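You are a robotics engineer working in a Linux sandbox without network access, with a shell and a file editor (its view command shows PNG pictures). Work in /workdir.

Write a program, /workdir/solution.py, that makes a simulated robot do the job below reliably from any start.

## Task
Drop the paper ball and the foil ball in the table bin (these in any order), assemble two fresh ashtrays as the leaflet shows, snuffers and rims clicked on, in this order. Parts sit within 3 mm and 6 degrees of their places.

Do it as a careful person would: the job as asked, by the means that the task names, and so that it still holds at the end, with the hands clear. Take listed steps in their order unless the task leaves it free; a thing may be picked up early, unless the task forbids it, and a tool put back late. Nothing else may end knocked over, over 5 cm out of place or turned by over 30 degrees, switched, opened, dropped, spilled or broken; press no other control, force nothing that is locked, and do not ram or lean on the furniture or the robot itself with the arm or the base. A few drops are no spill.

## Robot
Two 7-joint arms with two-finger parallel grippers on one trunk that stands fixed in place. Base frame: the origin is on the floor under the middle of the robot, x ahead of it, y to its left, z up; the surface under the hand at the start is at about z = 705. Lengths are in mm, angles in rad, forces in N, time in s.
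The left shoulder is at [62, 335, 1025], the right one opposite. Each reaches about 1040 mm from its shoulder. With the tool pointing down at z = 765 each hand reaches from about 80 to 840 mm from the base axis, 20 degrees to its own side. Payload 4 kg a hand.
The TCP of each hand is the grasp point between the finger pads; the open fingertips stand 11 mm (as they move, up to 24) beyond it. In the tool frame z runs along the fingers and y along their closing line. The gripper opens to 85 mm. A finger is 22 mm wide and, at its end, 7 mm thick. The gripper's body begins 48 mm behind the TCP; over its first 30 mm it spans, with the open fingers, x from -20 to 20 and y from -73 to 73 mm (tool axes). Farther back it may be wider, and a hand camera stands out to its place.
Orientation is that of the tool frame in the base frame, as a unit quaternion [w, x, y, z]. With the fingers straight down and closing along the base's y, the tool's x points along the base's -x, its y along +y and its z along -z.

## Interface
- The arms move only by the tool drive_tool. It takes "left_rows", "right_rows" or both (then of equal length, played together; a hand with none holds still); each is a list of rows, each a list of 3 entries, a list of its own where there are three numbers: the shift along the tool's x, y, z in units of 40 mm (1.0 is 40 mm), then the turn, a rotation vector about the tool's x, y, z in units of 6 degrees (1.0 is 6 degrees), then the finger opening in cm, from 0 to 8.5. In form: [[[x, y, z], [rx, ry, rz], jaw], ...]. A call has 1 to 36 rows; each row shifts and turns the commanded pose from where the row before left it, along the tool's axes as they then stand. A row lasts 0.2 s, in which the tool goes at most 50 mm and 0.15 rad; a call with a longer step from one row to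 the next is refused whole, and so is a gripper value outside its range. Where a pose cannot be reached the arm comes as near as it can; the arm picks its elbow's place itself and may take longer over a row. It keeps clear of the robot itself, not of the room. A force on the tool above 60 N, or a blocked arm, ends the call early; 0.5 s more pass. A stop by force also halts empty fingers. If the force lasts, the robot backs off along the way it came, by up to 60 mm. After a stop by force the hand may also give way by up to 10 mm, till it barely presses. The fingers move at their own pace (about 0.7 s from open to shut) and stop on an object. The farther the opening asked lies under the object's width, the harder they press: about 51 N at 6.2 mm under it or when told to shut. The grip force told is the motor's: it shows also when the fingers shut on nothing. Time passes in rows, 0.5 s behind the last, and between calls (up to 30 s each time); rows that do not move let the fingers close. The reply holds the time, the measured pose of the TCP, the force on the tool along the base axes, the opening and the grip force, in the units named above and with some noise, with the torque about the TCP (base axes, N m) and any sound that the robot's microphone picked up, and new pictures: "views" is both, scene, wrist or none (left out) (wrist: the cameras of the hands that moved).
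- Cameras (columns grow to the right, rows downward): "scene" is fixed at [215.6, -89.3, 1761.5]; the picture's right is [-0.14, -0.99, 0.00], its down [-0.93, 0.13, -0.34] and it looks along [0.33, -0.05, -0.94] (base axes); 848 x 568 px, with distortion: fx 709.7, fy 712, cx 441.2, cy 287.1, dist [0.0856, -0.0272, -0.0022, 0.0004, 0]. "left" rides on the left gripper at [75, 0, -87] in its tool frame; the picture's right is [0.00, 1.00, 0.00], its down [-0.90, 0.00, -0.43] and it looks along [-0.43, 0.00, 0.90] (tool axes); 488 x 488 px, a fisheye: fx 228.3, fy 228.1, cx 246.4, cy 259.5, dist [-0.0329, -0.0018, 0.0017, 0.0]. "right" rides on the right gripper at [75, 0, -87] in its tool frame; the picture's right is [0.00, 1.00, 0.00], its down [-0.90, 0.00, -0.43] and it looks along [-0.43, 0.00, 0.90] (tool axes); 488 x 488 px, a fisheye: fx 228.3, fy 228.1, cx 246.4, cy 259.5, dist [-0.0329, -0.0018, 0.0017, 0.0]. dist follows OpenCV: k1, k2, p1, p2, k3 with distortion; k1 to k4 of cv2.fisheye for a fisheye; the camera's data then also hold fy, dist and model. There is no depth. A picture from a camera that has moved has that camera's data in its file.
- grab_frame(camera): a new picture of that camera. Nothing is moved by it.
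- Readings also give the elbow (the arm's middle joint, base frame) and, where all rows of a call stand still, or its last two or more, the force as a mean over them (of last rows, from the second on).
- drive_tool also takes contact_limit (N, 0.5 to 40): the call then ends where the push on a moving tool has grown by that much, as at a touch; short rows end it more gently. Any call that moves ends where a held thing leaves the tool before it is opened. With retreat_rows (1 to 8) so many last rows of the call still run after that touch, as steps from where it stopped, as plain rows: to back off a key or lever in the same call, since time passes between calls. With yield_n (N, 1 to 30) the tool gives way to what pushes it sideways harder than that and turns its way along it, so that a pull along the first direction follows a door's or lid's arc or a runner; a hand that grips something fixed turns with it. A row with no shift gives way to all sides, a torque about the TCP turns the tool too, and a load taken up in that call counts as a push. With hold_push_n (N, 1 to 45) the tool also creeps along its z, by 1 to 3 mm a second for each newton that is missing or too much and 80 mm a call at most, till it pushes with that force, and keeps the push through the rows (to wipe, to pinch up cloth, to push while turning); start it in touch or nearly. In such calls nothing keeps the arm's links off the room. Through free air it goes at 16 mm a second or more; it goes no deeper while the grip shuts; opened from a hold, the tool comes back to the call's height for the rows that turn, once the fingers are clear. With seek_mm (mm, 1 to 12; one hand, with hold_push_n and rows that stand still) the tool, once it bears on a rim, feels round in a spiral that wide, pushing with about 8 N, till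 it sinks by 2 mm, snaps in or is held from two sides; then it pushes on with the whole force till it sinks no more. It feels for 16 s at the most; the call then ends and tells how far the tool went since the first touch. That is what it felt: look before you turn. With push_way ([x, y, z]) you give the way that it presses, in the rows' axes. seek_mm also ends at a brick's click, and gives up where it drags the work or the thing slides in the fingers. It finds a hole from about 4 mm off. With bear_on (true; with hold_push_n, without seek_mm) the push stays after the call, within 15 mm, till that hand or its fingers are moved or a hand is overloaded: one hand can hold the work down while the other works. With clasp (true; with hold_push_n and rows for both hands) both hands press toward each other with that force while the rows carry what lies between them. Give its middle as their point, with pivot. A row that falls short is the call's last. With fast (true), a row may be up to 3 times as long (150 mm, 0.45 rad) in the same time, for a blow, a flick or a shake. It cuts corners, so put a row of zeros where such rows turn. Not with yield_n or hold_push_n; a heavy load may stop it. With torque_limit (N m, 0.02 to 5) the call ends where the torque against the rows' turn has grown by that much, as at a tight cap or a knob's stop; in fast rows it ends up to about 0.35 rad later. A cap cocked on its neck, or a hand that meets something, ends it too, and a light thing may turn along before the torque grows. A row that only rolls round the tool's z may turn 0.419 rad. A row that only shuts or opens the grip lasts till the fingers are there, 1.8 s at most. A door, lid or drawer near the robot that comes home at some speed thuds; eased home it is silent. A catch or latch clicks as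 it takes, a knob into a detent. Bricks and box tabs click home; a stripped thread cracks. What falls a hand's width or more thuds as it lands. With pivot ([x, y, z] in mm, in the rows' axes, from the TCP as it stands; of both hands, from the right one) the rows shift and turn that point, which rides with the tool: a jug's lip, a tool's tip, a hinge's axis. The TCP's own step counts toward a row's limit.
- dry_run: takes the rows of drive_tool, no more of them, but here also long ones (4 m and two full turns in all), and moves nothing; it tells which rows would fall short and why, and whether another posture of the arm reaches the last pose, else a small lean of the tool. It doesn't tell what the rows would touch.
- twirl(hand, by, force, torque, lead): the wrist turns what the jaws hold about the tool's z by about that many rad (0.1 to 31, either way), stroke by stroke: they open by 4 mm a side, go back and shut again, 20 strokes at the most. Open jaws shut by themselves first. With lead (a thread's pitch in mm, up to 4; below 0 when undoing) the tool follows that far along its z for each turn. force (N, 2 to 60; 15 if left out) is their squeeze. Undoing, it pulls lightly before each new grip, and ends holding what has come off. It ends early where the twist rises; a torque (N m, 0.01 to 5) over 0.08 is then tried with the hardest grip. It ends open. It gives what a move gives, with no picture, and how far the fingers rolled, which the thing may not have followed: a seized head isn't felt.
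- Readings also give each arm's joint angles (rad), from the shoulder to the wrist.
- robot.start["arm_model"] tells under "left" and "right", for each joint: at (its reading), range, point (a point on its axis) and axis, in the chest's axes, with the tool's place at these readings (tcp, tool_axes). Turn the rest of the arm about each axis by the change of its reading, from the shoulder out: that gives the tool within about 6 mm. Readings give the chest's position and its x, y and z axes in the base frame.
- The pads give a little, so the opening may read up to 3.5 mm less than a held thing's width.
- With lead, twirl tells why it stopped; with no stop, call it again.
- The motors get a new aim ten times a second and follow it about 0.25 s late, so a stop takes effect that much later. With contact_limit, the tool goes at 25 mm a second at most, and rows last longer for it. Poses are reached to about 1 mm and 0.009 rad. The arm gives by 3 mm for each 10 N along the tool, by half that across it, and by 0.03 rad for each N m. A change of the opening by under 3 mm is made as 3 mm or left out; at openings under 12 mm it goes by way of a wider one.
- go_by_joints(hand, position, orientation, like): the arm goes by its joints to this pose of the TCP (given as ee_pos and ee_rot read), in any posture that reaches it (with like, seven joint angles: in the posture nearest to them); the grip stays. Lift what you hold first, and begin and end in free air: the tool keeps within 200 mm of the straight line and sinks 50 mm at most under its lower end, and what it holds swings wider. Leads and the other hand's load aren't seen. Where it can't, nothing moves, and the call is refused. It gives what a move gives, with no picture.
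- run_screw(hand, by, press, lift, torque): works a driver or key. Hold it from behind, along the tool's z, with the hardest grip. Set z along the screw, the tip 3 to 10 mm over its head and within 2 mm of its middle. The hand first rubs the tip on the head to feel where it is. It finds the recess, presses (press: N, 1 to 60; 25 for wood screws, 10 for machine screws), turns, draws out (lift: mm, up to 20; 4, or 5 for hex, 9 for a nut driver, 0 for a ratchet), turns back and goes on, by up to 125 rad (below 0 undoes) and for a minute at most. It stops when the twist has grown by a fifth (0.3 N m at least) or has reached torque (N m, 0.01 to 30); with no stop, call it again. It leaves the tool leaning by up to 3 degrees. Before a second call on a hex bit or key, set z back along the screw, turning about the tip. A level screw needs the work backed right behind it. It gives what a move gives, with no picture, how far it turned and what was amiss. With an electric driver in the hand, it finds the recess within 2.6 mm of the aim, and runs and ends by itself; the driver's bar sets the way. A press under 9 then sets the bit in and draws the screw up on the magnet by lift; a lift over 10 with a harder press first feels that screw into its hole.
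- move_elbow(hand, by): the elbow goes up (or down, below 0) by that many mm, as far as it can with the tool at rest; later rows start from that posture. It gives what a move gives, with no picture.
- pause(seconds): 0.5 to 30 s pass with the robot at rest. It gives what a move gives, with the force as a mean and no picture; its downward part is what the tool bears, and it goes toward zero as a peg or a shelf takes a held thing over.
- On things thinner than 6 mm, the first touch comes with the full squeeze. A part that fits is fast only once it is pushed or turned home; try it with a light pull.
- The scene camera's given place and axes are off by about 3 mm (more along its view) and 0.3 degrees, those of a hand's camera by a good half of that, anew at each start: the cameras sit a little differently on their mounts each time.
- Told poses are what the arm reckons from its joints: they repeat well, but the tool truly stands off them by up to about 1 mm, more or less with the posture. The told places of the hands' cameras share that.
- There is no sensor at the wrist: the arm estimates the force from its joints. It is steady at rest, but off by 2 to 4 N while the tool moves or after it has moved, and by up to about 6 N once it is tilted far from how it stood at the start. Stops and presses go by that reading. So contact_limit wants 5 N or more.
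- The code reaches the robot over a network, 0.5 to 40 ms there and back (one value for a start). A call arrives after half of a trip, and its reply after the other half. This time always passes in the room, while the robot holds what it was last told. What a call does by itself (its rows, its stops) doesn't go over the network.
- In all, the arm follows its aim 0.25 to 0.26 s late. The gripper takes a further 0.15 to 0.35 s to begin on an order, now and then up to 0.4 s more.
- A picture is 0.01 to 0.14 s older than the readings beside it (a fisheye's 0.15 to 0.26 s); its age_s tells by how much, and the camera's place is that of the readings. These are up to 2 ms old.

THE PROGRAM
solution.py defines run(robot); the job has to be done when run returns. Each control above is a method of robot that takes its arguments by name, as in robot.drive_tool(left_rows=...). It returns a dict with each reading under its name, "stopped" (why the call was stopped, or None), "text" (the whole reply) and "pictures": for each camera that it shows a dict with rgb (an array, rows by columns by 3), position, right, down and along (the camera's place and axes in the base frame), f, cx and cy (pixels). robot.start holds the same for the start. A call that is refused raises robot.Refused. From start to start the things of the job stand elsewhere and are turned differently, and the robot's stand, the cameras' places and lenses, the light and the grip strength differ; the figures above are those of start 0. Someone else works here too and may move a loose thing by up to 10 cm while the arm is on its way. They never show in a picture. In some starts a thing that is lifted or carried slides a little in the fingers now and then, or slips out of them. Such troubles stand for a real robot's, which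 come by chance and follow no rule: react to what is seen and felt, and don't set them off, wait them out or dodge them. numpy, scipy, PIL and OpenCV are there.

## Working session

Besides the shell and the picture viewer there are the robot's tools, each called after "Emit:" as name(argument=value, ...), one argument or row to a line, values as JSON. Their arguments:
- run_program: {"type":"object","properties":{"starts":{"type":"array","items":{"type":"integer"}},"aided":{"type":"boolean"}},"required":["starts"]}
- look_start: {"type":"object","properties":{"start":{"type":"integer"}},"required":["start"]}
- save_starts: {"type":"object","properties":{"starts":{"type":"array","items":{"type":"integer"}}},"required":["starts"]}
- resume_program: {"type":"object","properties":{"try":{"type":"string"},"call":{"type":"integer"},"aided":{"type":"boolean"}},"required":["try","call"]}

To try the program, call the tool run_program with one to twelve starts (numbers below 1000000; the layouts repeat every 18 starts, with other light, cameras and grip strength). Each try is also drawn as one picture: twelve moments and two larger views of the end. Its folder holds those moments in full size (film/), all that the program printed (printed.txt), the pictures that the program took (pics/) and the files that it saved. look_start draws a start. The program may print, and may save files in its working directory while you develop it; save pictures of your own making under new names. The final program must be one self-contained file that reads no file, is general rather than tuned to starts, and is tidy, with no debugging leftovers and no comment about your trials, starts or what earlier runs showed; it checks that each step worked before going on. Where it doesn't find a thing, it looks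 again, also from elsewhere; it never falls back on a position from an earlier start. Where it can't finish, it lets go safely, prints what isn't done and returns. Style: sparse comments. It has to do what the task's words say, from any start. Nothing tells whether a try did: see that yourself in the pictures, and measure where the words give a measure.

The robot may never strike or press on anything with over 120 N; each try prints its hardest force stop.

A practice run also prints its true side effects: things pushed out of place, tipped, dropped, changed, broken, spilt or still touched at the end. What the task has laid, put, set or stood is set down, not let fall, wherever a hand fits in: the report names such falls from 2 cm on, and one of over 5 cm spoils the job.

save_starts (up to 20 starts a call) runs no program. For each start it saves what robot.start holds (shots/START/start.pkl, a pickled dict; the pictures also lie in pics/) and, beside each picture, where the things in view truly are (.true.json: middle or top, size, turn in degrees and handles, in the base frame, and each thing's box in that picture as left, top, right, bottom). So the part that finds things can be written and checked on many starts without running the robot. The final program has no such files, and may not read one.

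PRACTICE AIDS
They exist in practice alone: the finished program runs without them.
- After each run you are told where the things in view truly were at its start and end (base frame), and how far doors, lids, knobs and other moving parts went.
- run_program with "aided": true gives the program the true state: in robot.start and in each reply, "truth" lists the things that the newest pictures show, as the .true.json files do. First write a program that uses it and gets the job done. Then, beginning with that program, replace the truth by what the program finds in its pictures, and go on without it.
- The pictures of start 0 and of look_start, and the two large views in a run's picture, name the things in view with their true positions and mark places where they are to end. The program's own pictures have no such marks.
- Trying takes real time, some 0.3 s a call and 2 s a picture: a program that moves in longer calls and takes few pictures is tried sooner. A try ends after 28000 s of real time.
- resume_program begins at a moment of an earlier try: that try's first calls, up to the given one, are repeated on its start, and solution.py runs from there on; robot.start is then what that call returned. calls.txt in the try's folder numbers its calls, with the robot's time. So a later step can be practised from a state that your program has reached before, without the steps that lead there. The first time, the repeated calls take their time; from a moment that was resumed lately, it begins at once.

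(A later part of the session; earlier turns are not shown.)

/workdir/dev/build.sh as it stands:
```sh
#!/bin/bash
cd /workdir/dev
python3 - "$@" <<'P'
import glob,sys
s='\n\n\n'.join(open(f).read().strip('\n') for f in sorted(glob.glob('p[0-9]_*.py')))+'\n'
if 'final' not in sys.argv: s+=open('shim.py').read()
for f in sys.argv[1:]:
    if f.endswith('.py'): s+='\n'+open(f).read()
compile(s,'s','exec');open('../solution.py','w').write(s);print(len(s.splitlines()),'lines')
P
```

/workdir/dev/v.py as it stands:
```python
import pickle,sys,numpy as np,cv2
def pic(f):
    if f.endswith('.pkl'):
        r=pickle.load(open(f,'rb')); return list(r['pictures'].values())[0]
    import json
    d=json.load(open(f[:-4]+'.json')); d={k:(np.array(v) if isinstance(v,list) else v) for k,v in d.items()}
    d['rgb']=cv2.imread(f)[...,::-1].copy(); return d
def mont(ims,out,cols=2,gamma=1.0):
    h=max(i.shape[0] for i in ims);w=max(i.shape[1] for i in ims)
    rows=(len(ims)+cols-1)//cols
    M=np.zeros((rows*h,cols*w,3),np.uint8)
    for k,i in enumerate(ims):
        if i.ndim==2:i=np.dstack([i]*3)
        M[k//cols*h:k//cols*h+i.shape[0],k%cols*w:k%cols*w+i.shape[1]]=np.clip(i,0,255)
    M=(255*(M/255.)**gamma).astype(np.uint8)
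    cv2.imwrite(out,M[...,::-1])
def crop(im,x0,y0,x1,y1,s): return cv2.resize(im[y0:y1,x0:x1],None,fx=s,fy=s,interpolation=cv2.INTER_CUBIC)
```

```bash
cd /workdir/dev; cat p2_vision.py
```

```text
# ---------------------------------------------------------------- pictures

def white_of(rgb):
    pixels = cv2.blur(rgb, (5, 5)).reshape(-1, 3).astype(np.float32)
    pixels = pixels[pixels.max(1) < 245]
    return np.median(pixels[pixels[:, 2] >= np.percentile(pixels[:, 2], 92)], 0)


def yellowness(c):
    warm = (c[..., 0] + c[..., 1]) / 2
    return (warm - c[..., 2]) / (warm + c[..., 2] + 0.06)


def greenness(c):
    return (c[..., 1] - c[..., 0]) / (c[..., 1] + c[..., 0] + 0.06)


def likeness(c, colour):
    """0 to 1: how well white-balanced colours c match a material."""
    if colour in ('brass', 'gold'):
        return ramp(yellowness(c), 0.24, 0.34)
    if colour == 'dark':
        return 1 - ramp(c[..., 1], 0.1, 0.14)
    if colour == 'felt':
        return ramp(greenness(c), 0.06, 0.12) * ramp(-yellowness(c), -0.2, -0.1)
    grey = 1 - ramp(np.hypot(yellowness(c), greenness(c)), 0.065, 0.115)
    if colour == 'steel':
        return grey * ramp(c[..., 2], 0.22, 0.34)
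    return grey * (1 - ramp(c[..., 1], 0.28, 0.42))


def contrast(c, kind):
    """A value that falls outward across the outline of a thing of that kind."""
    colour = SHAPES[kind].colour
    if colour == 'brass':
        return (c[..., 0] + c[..., 1]) / 2 - 0.8 * c[..., 2]
    if colour == 'gold':
        return np.minimum(yellowness(c), 0.42) + 0.15 * (c[..., 0] - 1.4 * c[..., 2])
    if colour == 'steel':
        return c[..., 2]
    if colour == 'dark':
        return -np.minimum(c[..., 1], 0.25)
    return -0.3 * np.log(np.minimum(c.mean(-1), 0.32) + 0.03)


class View:
    """A white-balanced picture of a hand camera, with the hand and its load masked."""

    def __init__(self, picture, white, mount, pose, opening):
        self.picture = picture
        image = picture['rgb'].astype(np.float32) / white
        light = image.mean(-1, keepdims=True)
        self.image = light + cv2.GaussianBlur(image - light, (0, 0), 1.0)
        self.remount(mount)
        v, u = np.indices(image.shape[:2])
        self.clear = (np.hypot(u - picture['cx'], v - picture['cy']) < min(u.shape) / 2 - 8).astype(np.uint8)
        for block in hand_blocks(opening)[:11]:
            self.hide(pose.position + block_points(block, 15) @ pose.rot.T)
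        self.past_fingers = self.clear.copy()

    def hide(self, points):
        hull = cv2.convexHull(self.project(points).round().astype(np.int32))
        cv2.fillConvexPoly(self.clear, hull, 0)
        cv2.polylines(self.clear, [hull], True, 0, 6)

    def remount(self, mount):
        told = np.array([self.picture[k] for k in ('right', 'down', 'along')], float)
        self.position = np.array(self.picture['position'], float) + mount[:3] @ told
        self.axes = turn(mount[3:]) @ told

    def from_hand(self, pose):
        """The view in the frame of the hand, with its load in sight."""
        view = copy(self)
        view.clear = self.past_fingers
        view.position, view.axes = (self.position - pose.position) @ pose.rot, self.axes @ pose.rot
        return view

    def project(self, points):
        pic, k = self.picture, self.picture['dist']
        x, y, z = np.moveaxis((points - self.position) @ self.axes.T, -1, 0)
        r = np.hypot(x, y) + 1e-9
        t = np.arctan2(r, z)
        s = t * (1 + t * t * (k[0] + t * t * (k[1] + t * t * (k[2] + t * t * k[3])))) / r
        return np.stack([pic['cx'] + pic['f'] * x * s, pic['cy'] + pic.get('fy', pic['f']) * y * s], -1)

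    def pixels(self, uv):
        """Colours at a 2-D array of picture points, and whether the view there is free."""
        uv = np.ascontiguousarray(uv, np.float32)
        return (np.maximum(cv2.remap(self.image, uv, None, cv2.INTER_CUBIC), 0),
                cv2.remap(self.clear, uv, None, cv2.INTER_NEAREST) > 0)

    def sample(self, points):
        return self.pixels(self.project(points))

    def plan(self, centre, half, step):
        """The level plane through centre as a map: its points, colours and free mask."""
        g = np.arange(-int(half / step), int(half / step) + 1) * step
        points = centre + np.stack(np.broadcast_arrays(g[:, None], g[None, :], 0.0), -1)
        return (points,) + self.sample(points)

    def polar(self, thing, radii, height, n=72):
        around = circle(n)
        return self.sample(thing.place(np.array(radii, float)[:, None, None] * around + UP * height))

    def share(self, thing, radii, height, colour):
        colours, free = self.polar(thing, radii, height)
        return likeness(colours, colour)[free].mean() if free.any() else 0.0


def outline(view, thing):
    """Points of the thing (own frame) on its outline in the view, with their outward picture normals."""
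    n = 96 if thing.radius > 20 else 40
    corners = thing.hull(n)
    uv = view.project(thing.place(corners))
    order = cv2.convexHull(uv.astype(np.float32), returnPoints=False)[:, 0]
    order = np.append(order, order[0])
    run = np.append(0, np.cumsum(np.linalg.norm(np.diff(uv[order], axis=0), axis=1)))
    marks = np.linspace(0, run[-1], n, endpoint=False)
    loops = [(np.stack([np.interp(marks, run, c) for c in corners[order].T], 1), 1)]
    if thing.shape.bore:
        eye = (view.position - thing.foot) @ thing.frame
        r, z = np.array(thing.shape.bore, float).T
        around = circle(64 if r[0] > 20 else 24)
        k = np.argmin((r - (around @ eye)[:, None]) / np.maximum(eye[2] - z, 1), 1)
        loops.append((around * r[k, None] + UP * z[k, None], -1))
    normals = []
    for points, sense in loops:
        uv = view.project(thing.place(points))
        normal = unit(np.roll(uv, -1, 0) - np.roll(uv, 1, 0))[:, ::-1] * [1, -1]
        normals.append(normal * sense * np.sign((normal * (uv - uv.mean(0))).sum()))
    return np.concatenate([p for p, _ in loops]), np.concatenate(normals)


def find_edges(view, thing, window):
    """Edges near the outline: own-frame points, normals, picture points, and how many were in free view."""
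    local, normal = outline(view, thing)
    uv = view.project(thing.place(local))
    offsets = np.arange(-window - 2, window + 2.1, 0.5)
    line = uv[:, None] + offsets[None, :, None] * normal[:, None]
    tangent = normal[:, None, ::-1] * [1, -1]
    strips = [view.pixels(line + k * tangent) for k in (-1.2, 0, 1.2)]
    value = contrast(np.mean([s[0] for s in strips], 0), thing.kind)
    value = cv2.GaussianBlur(value, (7, 1), 1.2)
    fall = np.where(strips[1][1][:, 2:-2], value[:, :-4] - value[:, 4:], 0)
    offsets = offsets[2:-2]
    peak = (fall[:, 1:-1] >= fall[:, :-2]) & (fall[:, 1:-1] > fall[:, 2:]) & (fall[:, 1:-1] > 0.03)
    merit = np.sqrt(np.abs(fall[:, 1:-1])) * peak * np.exp(-0.5 * (offsets[1:-1] / window) ** 2)
    i, k = np.arange(len(uv)), merit.argmax(1) + 1
    a, b, c = fall[i, k - 1], fall[i, k], fall[i, k + 1]
    shift = offsets[k] + 0.25 * (c - a) / np.maximum(2 * b - a - c, 1e-6)
    free = view.pixels(uv[None])[1][0]
    good = free & peak.any(1)
    return local[good], normal[good], (uv + shift[:, None] * normal)[good], max(free.sum(), 0.6 * len(uv))


def fit(views, start, slack=(10, 10, 5), lean=0.15, windows=(6, 4, 2.5, 2), guess=None):
    """Fit the thing's outline to the views. slack (mm) and lean (rad) tie it to start."""
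    spread = np.array([*slack, *np.broadcast_to(lean, 2)], float)

    def posed(q):
        rot = turn(start.frame[:, :2] @ q[3:])
        return rot, start.middle + q[:3] - rot @ start.middle

    q = np.zeros(5)
    if guess:
        q = np.append(guess.middle - start.middle, np.cross(start.axis, guess.axis) @ start.frame[:, :2])
    score = 0.0
    for window in windows:
        rot, shift = posed(q)
        thing = start.moved(rot, shift)
        edges = [find_edges(v, thing, window) for v in views]
        if sum(len(e[0]) for e in edges) < 10:
            return Thing(start.kind, start.foot, start.axis, 0.0, start.mark)
        points = [(thing.place(e[0]) - shift) @ rot for e in edges]

        def misses(q):
            rot, shift = posed(q)
            return np.concatenate([((v.project(p @ rot.T + shift) - e[2]) * e[1]).sum(1)
                                   for v, p, e in zip(views, points, edges)])

        miss = misses(q)
        slope = np.stack([(misses(q + d) - miss) / d.sum() for d in np.diag([0.05] * 3 + [1e-3] * 2)], 1)
        step = np.zeros(5)
        for _ in range(5):
            weight = 1 / (1 + ((miss + slope @ step) / (0.25 * window)) ** 2)
            step = -np.linalg.solve(slope.T @ (slope * weight[:, None]) + np.diag(spread ** -2),
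                                    slope.T @ (weight * miss) + q / spread ** 2)
        q = q + step
        score = (np.abs(miss + slope @ step) < 0.9).sum() / sum(e[3] for e in edges)
    thing = start.moved(*posed(q))
    thing.score = score
    return thing


def calibrate(views, stand):
    """The hand camera's offset on its mount, from views of the stand's rings from several sides."""
    spread = np.array([2, 2, 3, 0.003, 0.003, 0.003])

    def apply(q):
        for view in views:
            view.remount(q[:6] * spread)
        return Stand(q[6:8], q[8])

    def misses(q, edges):
        now = apply(q).rings
        return np.concatenate([((v.project(now[i].place(e[0])) - e[2]) * e[1]).sum(1)
                               for v, i, e in edges] + [q[:6] * 0.4] * 25)

    q = np.concatenate([np.zeros(6), stand.middle[:2], [stand.angle]])
    edges = [(v, i, find_edges(v, fit([v], r, (5, 5, 3), 0.01, (8, 5, 3, 2)), 2))
             for v in views for i, r in enumerate(stand.rings)]
    q = least_squares(misses, q, args=(edges,), loss='soft_l1', f_scale=0.5).x
    return q[:6] * spread, Stand(q[6:8], q[8], np.mean(np.abs(misses(q, edges)) < 0.9))


def peaks(score, floor, spacing, most):
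    top = cv2.dilate(score, np.ones((spacing, spacing), np.uint8))
    i, j = np.nonzero((score >= top) & (score > floor))
    return [(i[k], j[k]) for k in np.argsort(-score[i, j])[:most]]


def disc_mean(values, inner, outer):
    g = np.arange(-int(outer), int(outer) + 1)
    r = np.hypot(g[:, None], g[None, :])
    kernel = ((r >= inner) & (r <= outer)).astype(np.float32)
    return cv2.filter2D(values.astype(np.float32), -1, kernel / kernel.sum(), borderType=cv2.BORDER_CONSTANT)


def roundness(value, free, radius):
    """How much of a circle of that radius (in map cells) runs along an outward fall of value."""
    value = cv2.GaussianBlur(value, (0, 0), 1.0)
    slopes = np.gradient(value)
    size = np.hypot(*slopes) + 0.008
    g = np.arange(-int(radius) - 3, int(radius) + 4, dtype=np.float32)
    ways = np.meshgrid(g, g, indexing='ij')
    r = np.hypot(*ways) + 1e-6
    band = np.exp(-0.5 * ((r - radius) / 0.8) ** 2)
    return -sum(cv2.filter2D(s * free / size, -1, band * w / r / band.sum(), borderType=cv2.BORDER_CONSTANT)
                for s, w in zip(slopes, ways))


def hole_pattern(view, grate):
    """How plainly the grate's two circles of holes show, and the way along its line of four holes."""
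    waves = []
    for radius, count in ((19, 8), (30.7, 14)):
        colours, free = view.polar(grate, [radius - 1.5, radius, radius + 1.5], 2.5, 168)
        value, free = np.log(colours[..., 2].mean(0) + 0.1), free.all(0)
        if free.mean() < 0.3:
            return 0.0, grate.mark
        phase = np.exp(1j * count * np.arange(168) * 2 * np.pi / 168)
        waves.append(-((value - value[free].mean()) * phase)[free].mean())
    angles = np.radians(np.arange(-90, 90, 0.25))
    match = [(w * np.exp(-1j * n * angles)).real for w, n in zip(waves, (8, 14))]
    best = np.argmax(match[0] / (abs(waves[0]) + 1e-6) + match[1] / (abs(waves[1]) + 1e-6))
    return min(m[best] for m in match), grate.frame @ heading(angles[best])


def notch_pattern(view, rim):
    """How plainly the rim's three notches show, and the way to one of them."""
    colours, free = view.polar(rim, np.arange(31.0, 44.1, 2.0), 14.5, 720)
    free = free.all(0)
    if free.mean() < 0.3:
        return 0.0, rim.mark
    value = np.log(np.tile(colours.mean(-1), 3) + 0.1)
    fine = np.abs(cv2.GaussianBlur(value, (7, 1), 1.5) - cv2.GaussianBlur(value, (31, 1), 6))
    busy = cv2.blur(np.sqrt(fine.mean(0, keepdims=True)), (31, 1))[0, 720:1440]
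    busy = (busy - np.median(busy[free])) * free
    score = busy.reshape(3, 240).sum(0) / np.maximum(free.reshape(3, 240).sum(0), 1.5)
    steps = np.arange(240)
    weight = np.maximum(score - 0.5 * score.max(), 0) * (np.abs(wrap(steps - score.argmax(), 240)) < 30)
    return score.max(), rim.frame @ heading(np.angle((weight * np.exp(2j * np.pi * steps / 240)).sum()) / 3)


def read_mark(view, thing):
    """Read the turn of a grate or rim from the view, where it shows."""
    if thing.kind in ('grate', 'rim'):
        plain, mark = hole_pattern(view, thing) if thing.kind == 'grate' else notch_pattern(view, thing)
        if plain > 0.025:
            thing.mark = mark
    return thing


def looks_right(view, thing):
    """0 to 1: how well the surface inside the outline fits the kind."""
    kind, top = thing.kind, thing.shape.outer[-1]
    if kind == 'ring':
        colours, free = view.polar(thing, [47.2], 7)
        return ramp(yellowness(colours), 0.15, 0.25)[free].mean() if free.any() else 0.0
    if kind == 'grate':
        return view.share(thing, [25, 37], 3, 'steel') * ramp(hole_pattern(view, thing)[0], 0.02, 0.07)
    if kind == 'rim':
        return (view.share(thing, [32, 37, 42], 14, 'steel') * ramp(notch_pattern(view, thing)[0], 0.01, 0.03)
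                * (1.15 - 0.3 * view.share(thing, [8, 16, 22], 14, 'steel')))
    if kind == 'seated dish':
        return ramp(view.share(thing, [42], 34, 'steel'), 0.2, 0.6)
    return view.share(thing, np.linspace(0.15, 0.85, 8) * top[0], top[1], thing.shape.colour) ** 2


def find_round(view, kind, centre, half, foot=None, most=3):
    shape = SHAPES[kind]
    foot = shape.foot if foot is None else foot
    (radius, top), step = shape.outer[-1], 2.0
    points, colours, free = view.plan(at_height(centre, foot + top), half + radius, step)
    score = roundness(contrast(colours, kind), free, radius / step)
    inner = shape.bore[0][0] / step if shape.bore else 0
    filled = disc_mean(likeness(colours, shape.colour) * free, inner, radius / step)
    score *= ramp(filled, 0.05, 0.25) if kind in ('ring', 'seated dish') else ramp(filled, 0.3, 0.7)
    found = []
    for i, j in peaks(score, 0.25, 21, most + 3):
        start = Thing(kind, at_height(points[i, j], foot))
        level = kind not in ('dish', 'liner', 'grate', 'rim')
        thing = fit([view], start, (10, 10, 1 if level else 3), 0.005 if level else 0.08)
        thing.score *= looks_right(view, thing)
        if thing.score > 0.45 and all(apart(thing.foot, t.foot) > radius for t in found):
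            found.append(thing)
    return sorted(found, key=lambda t: -t.score)[:most]


def stripes(value, weight):
    """How much a map is striped (0 to 1), and the bearing along which the stripes run."""
    gx, gy = np.gradient(cv2.GaussianBlur(value, (0, 0), 1.2))
    slope = gx + 1j * gy
    total = (weight * slope ** 2 / (np.abs(slope) + 1e-6) ** 0.5).sum()
    return abs(total) / ((weight * np.abs(slope) ** 1.5).sum() + 1e-9), np.angle(-total) / 2


def around_cells(values, radius, n):
    """For each cell of the map, the values of n cells round it."""
    return np.stack([np.roll(values, np.round(-radius * way[:2]).astype(int), (0, 1)) for way in circle(n)])


def gold_thing(view, point):
    """Tell whether a small golden blob is an upright snuffer, a lying one or the foil ball."""
    ray = (point - view.position) / (point - view.position)[2]

    def fitted(kind, foot, axis=UP):
        return fit([view], Thing(kind, foot, axis), (6, 6, 0.1), 0.002, (5, 3, 2))

    cap = fitted('snuffer', point + 8 * ray - 18 * UP)
    hole, face = (np.median(view.polar(cap, r, 18, 24)[0][..., 0]) for r in ([1, 2, 3], [7.5, 8.5]))
    if hole < 0.65 * face and cap.score > 0.75:
        return cap
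    points, colours, free = view.plan(point, 9, 0.5)
    striped, angle = stripes(np.log(colours.mean(-1) + 0.1), free * (apart(points, point) < 6.5))
    ball = fitted('foil ball', point - 11.5 * UP)
    deep = np.percentile(yellowness(colours)[apart(points, point) < 9], 80)
    if 4 * (deep - 0.63) + 2 * (view.share(ball, [11], 11.5, 'gold') - 0.75) - 2 * max(striped - 0.6, 0) > 0:
        return ball
    return fitted('lying snuffer', point - 9 * heading(angle), heading(angle))


def find_gold(view, centre, half):
    points, colours, free = view.plan(centre, half + 20, 1.5)
    gold = ramp(yellowness(colours), 0.28, 0.38)
    glints = cv2.morphologyEx(gold, cv2.MORPH_CLOSE, np.ones((9, 9))) * (colours[..., 0] > 0.8)
    gold = np.maximum(gold, glints)
    inside = around_cells(disc_mean(gold * free, 0, 2), 4.6, 8)
    beyond = np.sort(around_cells(disc_mean(np.maximum(gold, ~free), 0, 1.5), 14, 16), 0)
    score = (inside.min(0) + inside.mean(0)) / 2 + 0.1 * disc_mean(gold, 0, 10) - beyond[-5:].mean(0)
    found = []
    for i, j in peaks(score, 0.35, 15, 5):
        found.append(gold_thing(view, points[i, j]))
        found[-1].score = 0.5 + score[i, j] / 2
    return found


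def upside_down(view, snuffer):
    """Whether a standing snuffer, seen from above, shows the wide bore of its foot."""
    snuffer = fit([view], snuffer, (6, 6, 15), 0.002, (4, 2.5, 2))
    bore, face = np.log(view.polar(snuffer, [6.2, 8], 18, 48)[0][..., 0] + 0.02)
    return np.median(np.abs(bore - face)) > 0.16


def narrow_bore(view, snuffer):
    """Higher where the end of a lying snuffer that faces the view is its top; nan if it is hidden."""
    snuffer = fit([view], snuffer, (3, 3, 1), 0.05, (4, 2.5, 2))
    light = np.log(view.polar(snuffer, np.arange(3, 9.1, 0.5), 18, 48)[0].mean(-1) + 0.1)
    edges = np.abs(np.diff(light, axis=0)).mean(1) + 1e-6
    return np.log(edges[1:5].mean() / edges[7:11].mean()) if snuffer.score > 0.35 else np.nan


def find_paper(view, centre, half, least=0.3):
    """Pale, crumpled blobs with a sharp round outline."""
    points, colours, free = view.plan(centre, half + 20, 1.0)
    light = np.log(colours.mean(-1) + 0.1)
    gx, gy = np.gradient(cv2.GaussianBlur(light, (0, 0), 0.9) - cv2.GaussianBlur(light, (0, 0), 3))
    grain = (gx + 1j * gy) ** 2 / (gx * gx + gy * gy + 0.005 ** 2)
    grain = around_cells(disc_mean(grain.real, 0, 3) + 1j * disc_mean(grain.imag, 0, 3), 13, 12)
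    arcs = (grain * np.exp(-4j * np.pi * np.arange(12) / 12)[:, None, None]).real
    (xx, xy), (_, yy) = np.gradient(gx), np.gradient(gy)
    crumple = np.log(np.abs(np.abs(xx + yy) - np.hypot(xx - yy, 2 * xy)) + 0.001)
    pale = likeness(colours, 'steel') * free
    stands_out = disc_mean(crumple, 0, 9) - disc_mean(crumple, 17, 24) + 0.6 * (1 - disc_mean(pale, 17, 24))
    pale = ramp(disc_mean(pale, 0, 11), 0.6, 0.9)
    score, middle = 2.5 * np.sort(arcs, 0)[:8].mean(0) * pale, disc_mean(crumple, 0, 15) + pale
    found = []
    for i, j in peaks(score * (stands_out > 0.3), least, 21, 8):
        near = apart(points, points[i, j]) < 14
        foot = points[near][middle[near].argmax()] - 11.5 * UP
        found.append(Thing('paper ball', foot, score=score[i, j] * ramp(stands_out[i, j], 0.2, 0.8)))
    return [t for t in found if t.score > least]


def shows_in_bin(view, tub, kind):
    points, colours, _ = view.plan(tub.foot + 15 * UP, 60, 1.0)
    value = colours[..., 0] - colours[..., 2]
    if kind == 'paper ball':
        value = colours[..., 2] * (cv2.dilate(cv2.blur(value, (3, 3)), np.ones((9, 9))) < 0.1)
    blob = disc_mean(value, 0, 9)[apart(points, tub.foot) < 43]
    return blob.max() > 1.6 * np.median(blob) + 0.012


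class Felt:
    """The green boards as one view shows them."""

    def __init__(self, view):
        self.points, colours, free = view.plan(at_height(view.position, BOARD), 220, 2.0)
        felt = cv2.medianBlur(((likeness(colours, 'felt') > 0.3) & free).astype(np.uint8), 5)
        for patch in cv2.findContours(felt, cv2.RETR_EXTERNAL, cv2.CHAIN_APPROX_SIMPLE)[0]:
            if cv2.contourArea(patch) < 150:
                cv2.drawContours(felt, [patch], -1, 0, -1)
        felt = cv2.morphologyEx(felt, cv2.MORPH_CLOSE, np.ones((19, 19), np.uint8))
        self.inside, self.outside = (2 * np.minimum(cv2.distanceTransform(m, cv2.DIST_L2, 5), 250)
                                     for m in (felt, 1 - felt))

    def free_spots(self, radius):
        """Places with room for a thing of that radius, and some to spare."""
        return self.points[::8, ::8][self.inside[::8, ::8] > np.clip(0.7 * self.inside.max(), radius, radius + 25)]

    def distance(self, points):
        cells = np.clip(np.round((points - self.points[0, 0]) / 2).astype(int), 0, len(self.points) - 1)
        return corner_gap(self.outside[cells[..., 0], cells[..., 1]] - 6, points[..., 2] - BOARD)
```

```bash
cd /workdir/dev; cat shim.py x_drop.py data.py ed.py; ./build.sh final
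```

```text
# ================= development shim
import pickle as _pk, sys as _sys, time as _time, traceback as _tb
np.set_printoptions(precision=1, suppress=True, linewidth=200)
_N={'dish':'steel dish','liner':'black liner','grate':'steel grate','snuffer':'brass snuffer','lying snuffer':'brass snuffer','rim':'notched rim','bin':'table bin','tray':'shallow used ashtray','foil ball':'foil ball','paper ball':'paper ball','seated dish':'steel dish'}
class _S: truth=[];t=0;n=0;calls=0;log=None;short=[];job=None
def _p(*a):
    _S.log.write('%6.1f c%d '%(_S.t,_S.calls)+' '.join(str(x) for x in a)+'\n');_S.log.flush()
def _err(t):
    c=[q for q in _S.truth if q['name']==_N.get(t.kind)]
    s='%s %s tilt %.1f sc %.2f'%(t.kind,t.middle,t.tilt,t.score)
    if np.any(t.mark): s+=' yaw %.1f'%np.degrees(bearing(t.mark))
    if not c: return s
    q=min(c,key=lambda q:apart(q['centre'],t.middle))
    return s+' ERR %s true tilt %s yaw %s'%(t.middle-q['centre'],q['tilt'],q['yaw'])
class _Robot:
    def __init__(s,r): s.r=r;s.start=r.start;s.Refused=r.Refused
    def __getattr__(s,n):
        def f(**k):
            _S.calls+=1
            r=getattr(s.r,n)(**k)
            if 'time' in r:_S.t=r['time']
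            if 'left_elbow' in r:_S.last=r
            if 'hold_push_n' in k or 'contact_limit' in k:
                h=[a for a in k if 'rows' in a][0][:-5];_S.F=np.array(r[h+'_ft_force'])
                if 'hold_push_n' in k:_p(' push',k['hold_push_n'],r[h+'_ee_pos'],_S.F)
            if 'truth' in r and n=='grab_frame':_S.truth=r['truth']
            if r.get('stopped') and 'changed by' not in r['stopped']:_p('STOP',r['stopped']);'left the tool' in r['stopped'] or 'it sank' in r['stopped'] or _S.short.append('%.0f STOP %s'%(_S.t,r['stopped'][30:85]))
            if r.get('heard'):
                _p('HEARD',r['heard'],{a:b for a,b in k.items() if 'rows' not in a});_S.short.append('%.0f %s%s'%(_S.t,r['heard'],k.get('hold_push_n','')))
            if 'seek_mm' in k:_p('SEEK',r['text'][-300:].replace('\n',' | '));_S.short.append('%.0f seek'%_S.t)
            if n=='dry_run':_p('DRY',[a for a in r if 'short' in a],r['text'][:160].replace('\n',' | '))
            return r
        return f
def _wrap(cls,name,after):
    old=getattr(cls,name)
    def f(self,*a,**k):
        r=old(self,*a,**k);after(self,r,*a);return r
    setattr(cls,name,f)
def _look(h,v):
    f=_sys._getframe(2);tags=[]
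    while f and f.f_code.co_name not in('persist','run'):
        if f.f_code.co_name not in('f','look_down'):tags.append(f.f_code.co_name)
        f=f.f_back
    T=_S.job.table;d=lambda t:t and (t.kind,t.foot,t.axis,t.score,t.mark)
    _S.n+=1
    _pk.dump(dict(picture={k:x for k,x in v.picture.items() if k!='rgb'},png=cv2.imencode('.png',v.picture['rgb'])[1],white=h.white,mount=h.mount,pose=tuple(h.pose),width=h.width,side=h.side,truth=_S.truth,load=d(h.load),things=[d(t) for t in T.things],stand=T.stand and (T.stand.middle,T.stand.angle),built={k:list(x) for k,x in T.built.items()},tags=tags,t=_S.t),open('v%03d_%s.pkl'%(_S.n,tags[0]),'wb'))
    _p(' look',_S.n,tags[0],h.side,v.position,'yaw %.0f twist %.2f'%(np.degrees(h.angles(h.pose)[1]),h.angles(h.pose)[1]-h.azimuth(h.pose.position)),np.array(_S.last[h.side+'_joint angles']))
_wrap(Hand,'look',_look)
_wrap(Hand,'feel',lambda h,r,p,*a:_p(' feel',r,h.pose.position,'left',h.pose.position-p.position,'F',_S.F,h.load and 'foot %.1f'%h.held().foot[2]))
_wrap(Hand,'grip',lambda h,r,o:_p(' grip %.1f'%o,h.width,h.squeeze))
_wrap(Table,'locate',lambda T,r,*a:_p('located',_err(r[0])))
_wrap(Table,'choose',lambda T,r,h,*a:r[0]>6 and _p(' choose',_sys._getframe(2).f_code.co_name,'cost %.1f'%r[0],r[1].position,np.degrees(np.hstack(h.angles(r[1])))))
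_wrap(Table,'tune_camera',lambda T,r,h:_p('mount',h.side,h.mount[:3],np.degrees(h.mount[3:]),T.stand.middle,np.degrees(T.stand.angle),T.stand.score))
_wrap(Job,'prepare',lambda J,r:[_p(' known',_err(t)) for t in J.table.things])
_wrap(Job,'measure',lambda J,r,*a:_p('measured',_err(r)))
_wrap(Job,'see_load',lambda J,r,h,*a:_p('load',h.load.foot,np.degrees(h.load.axis[:2]),_err(h.held())))
_wrap(Job,'see_seat',lambda J,r,h,*a:_p('seat',r,r-J.table.seat(h.side),'angle %.1f'%np.degrees(J.table.stand.angle)))
_wrap(Job,'seated',lambda J,r,*a:_p('seated',r and _err(r)))
_wrap(Job,'persist',lambda J,r,h,s,k:_p('DONE',h.side,k,'cpu %.0f'%_time.process_time(),'\n'))
def _mi(s,*a): _p('MISHAP',*a);_S.short.append('%.0f MISHAP %s'%(_S.t,a[0]));Exception.__init__(s,*a)
Mishap.__init__=_mi
def _ji(J,r,*a):_S.job=J
_wrap(Job,'__init__',_ji)
_run=run
def run(robot):
    _S.log=open('log.txt','w')
    try:_run(_Robot(robot))
    except Exception:_p(_tb.format_exc());print(_tb.format_exc()[-200:])
    print('; '.join(x for x in _S.short if 'snap' not in x and 'thud' not in x).replace('MISHAP the','M')[-700:])

def _wf(name,after):
    old=globals()[name]
    def f(*a,**k):
        r=old(*a,**k);after(r,*a);return r
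    globals()[name]=f
_wf('shows_in_bin',lambda r,*a:(_p('in bin',r)))
_wf('upside_down',lambda r,v,s:r and (_p('UPSIDE'),_S.short.append('%.0f upside'%_S.t)))
_wrap(Job,'aligned',lambda J,r,h,v,t:(_p('aligned',r,_err(t)),r or _S.short.append('%.0f turn %s'%(_S.t,t.kind))))
_wf('narrow_bore',lambda r,v,s:_p('narrow %.2f'%r,s.axis))
class _X: rng=None;n={}
_drive=Hand.drive
def _dr(h,rows,**o):
    if _X.rng is None:_X.rng=np.random.default_rng(int(h.robot.start['pictures']['left']['rgb'].sum()))
    f=_sys._getframe(1);names=[]
    while f:names.append(f.f_code.co_name);f=f.f_back
    if h.load and not o and len(rows)>5 and 'travel' in names and ("look_down" in names or "ball" in h.load.kind) and 'give_up' not in names:
        key=(h.side,h.load.kind)
        if key not in _X.n:
            _X.n[key]=1
            if _X.rng.random()<(0.7 if "ball" in key[1] else 0.3):
                k=int(len(rows)*_X.rng.uniform(0.2,1.0))-2;k=max(k,0)
                _p('INJECT',key,k,len(rows));_S.short.append('%.0f DROP %s'%(_S.t,key[1]))
                rows=[[a,b,j if i<k else (h.width+6)/10] for i,(a,b,j) in enumerate(rows[:k+4])]
                _drive(h,rows);h.rest(3);return True
    return _drive(h,rows,**o)
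Hand.drive=_dr
_li=lower_into
def lower_into(h,pose,part):
    if _X.rng.random()<0.0:
        d=1.8*heading(_X.rng.uniform(0,6.3));_p('OFFSET',d);pose=shifted(pose,d)
    t=_S.t;r=_li(h,pose,part)
    if _S.t-t>12:_S.short.append('%.0f lower %s %.0fs %s'%(t,h.load.kind,_S.t-t,r))
    return r
import pickle,glob,numpy as np,cv2,os,sys,time
from v import mont,crop,pic
np.set_printoptions(precision=2,suppress=True,linewidth=200)
HERE=os.path.dirname(os.path.abspath(__file__))
for f in sorted(glob.glob(HERE+'/p[0-9]_*.py')): exec(compile(open(f).read(),f,'exec'))
S6=[19,20,21,22,25,28,29,32,33,34]
CAMR=np.array([[0,1,0],[-.9023,0,-.4311],[-.4311,0,.9023]])
def tool_of(p,w=85):
    ax=np.array([p['right'],p['down'],p['along']]);R=ax.T@CAMR
    return Pose(p['position']-R@[75,0,-87],R*FLIP),w
_w={}
MOUNT=pickle.load(open(HERE+'/mounts.pkl','rb')) if os.path.exists(HERE+'/mounts.pkl') else {}
def load6(s,n,mount=True):
    d=f'{HERE}/../runs/006_start{s}/';r=pickle.load(open(d+n+'.pkl','rb'));(cam,p),=r['pictures'].items()
    if (s,cam) not in _w:_w[s,cam]=white_of(pic(d+f'pics/000_{cam}.png')['rgb'])
    return View(p,_w[s,cam],MOUNT.get((s,cam),np.zeros(6)) if mount else np.zeros(6),*tool_of(p)),r['truth']
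NAMES={'dish':'steel dish','liner':'black liner','grate':'steel grate','snuffer':'brass snuffer','rim':'notched rim','bin':'table bin','tray':'shallow used ashtray','bowl':'ashtray','foil ball':'foil ball','paper ball':'paper ball','stand':'ashtray stand'}
def tr(truth,kind):
    if kind=='ring':
        return [dict(centre=np.array(t['centre'])+k*56*heading(np.radians(t['yaw']))+[0,0,8.5],tilt=0) for t in tr(truth,'stand') for k in(1,-1)]
    return sorted([t for t in truth if t['name']==NAMES[kind]],key=lambda t:t['centre'][1])
def draw(view,things,size=300,half=None,gamma=.7):
    t=things[0];uv=view.project(t.place(t.hull()));c=(uv.max(0)+uv.min(0))/2;h=half or (uv.max(0)-uv.min(0)).max()*.65+5
    k=size/2/h;M=np.array([[k,0,size/2-k*c[0]],[0,k,size/2-k*c[1]]])
    im=cv2.warpAffine((np.clip(view.image*.7,0,1)**gamma*255).astype(np.uint8),M,(size,size),flags=cv2.INTER_CUBIC)
    for t,col in zip(things,[(255,0,255),(0,255,255),(255,255,0),(255,0,0)]*5):
        l,n=outline(view,t);uv=view.project(t.place(l));fr=view.pixels(uv[None])[1][0]
        for p in uv[fr]@M[:,:2].T+M[:,2]: cv2.circle(im,(int(round(p[0])),int(round(p[1]))),1,col,-1)
    return im
class Shot: pass
def shot(run,n=None):
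    f=run if n is None else glob.glob(f'{HERE}/../runs/{run}/v{n:03d}_*.pkl')[0]
    d=pickle.load(open(f,'rb'));s=Shot();s.__dict__.update(d);s.file=f.split('runs/')[-1]
    s.picture['rgb']=cv2.imdecode(s.png,1);s.pose=Pose(*s.pose)
    s.view=View(s.picture,s.white,s.mount,s.pose,s.width)
    s.load=s.load and Thing(*s.load);s.things=[Thing(*t) for t in s.things];s.stand=s.stand and Stand(*s.stand)
    s.held=s.load and s.load.moved(s.pose.rot,s.pose.position)
    return s
def shots(runs,tag): return sorted(glob.glob(f'{HERE}/../runs/{runs}/v*_{tag}.pkl'))
def at(s,p,half=40,size=240,gain=.8):
    c=s.view.project(np.array(p,float));k=size/2/half;M=np.array([[k,0,size/2-k*c[0]],[0,k,size/2-k*c[1]]])
    return cv2.warpAffine((np.clip(s.view.image*gain,0,1)**.7*255).astype(np.uint8),M,(size,size),flags=cv2.INTER_CUBIC)
def full(s,size=400): return cv2.resize((np.clip(s.view.image*.8,0,1)**.7*255).astype(np.uint8),(size,size),interpolation=cv2.INTER_AREA)
def near(s,kind,p):
    T=tr(s.truth,kind.replace('lying ',''))
    return min(T,key=lambda q:apart(q['centre'],p)) if T else None
class _R: start=pickle.load(open('/workdir/shots/0/start.pkl','rb'))
def world(s):
    h=Hand(_R,s.side);h.pose=s.pose;h.width=s.width;h.load=s.load
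    T=Table();T.things=list(s.things);T.stand=s.stand;T.built=s.built;T.bounds=Bounds(s.stand.middle[0]+285,s.stand.middle[1])
    return h,T
def blame(T,h,pose,bulk,room,skip=None):
    out=['strain %.1f'%h.strain(pose)];P=pose.position+bulk[0]@pose.rot.T
    for o in T.obstacles(skip):
        d=room+bulk[1]-o.distance(P)
        if d.max()>0: out.append('%s %.1f at %s'%(getattr(o,'kind',type(o).__name__),d.max(),bulk[0][d.argmax()].round()))
    return '; '.join(out)
def sub(f,*pairs):
    s=open(f).read()
    for a,b in zip(pairs[::2],pairs[1::2]):
        assert s.count(a)==1,(f,s.count(a),a[:70])
        s=s.replace(a,b)
    open(f,'w').write(s)
def span(f,a,b,new):
    s=open(f).read();assert s.count(a)==1,(f,s.count(a),a);i=s.index(a);j=s.index(b,i) if b else len(s)
    open(f,'w').write(s[:i]+new+s[j:])
1454 lines
```

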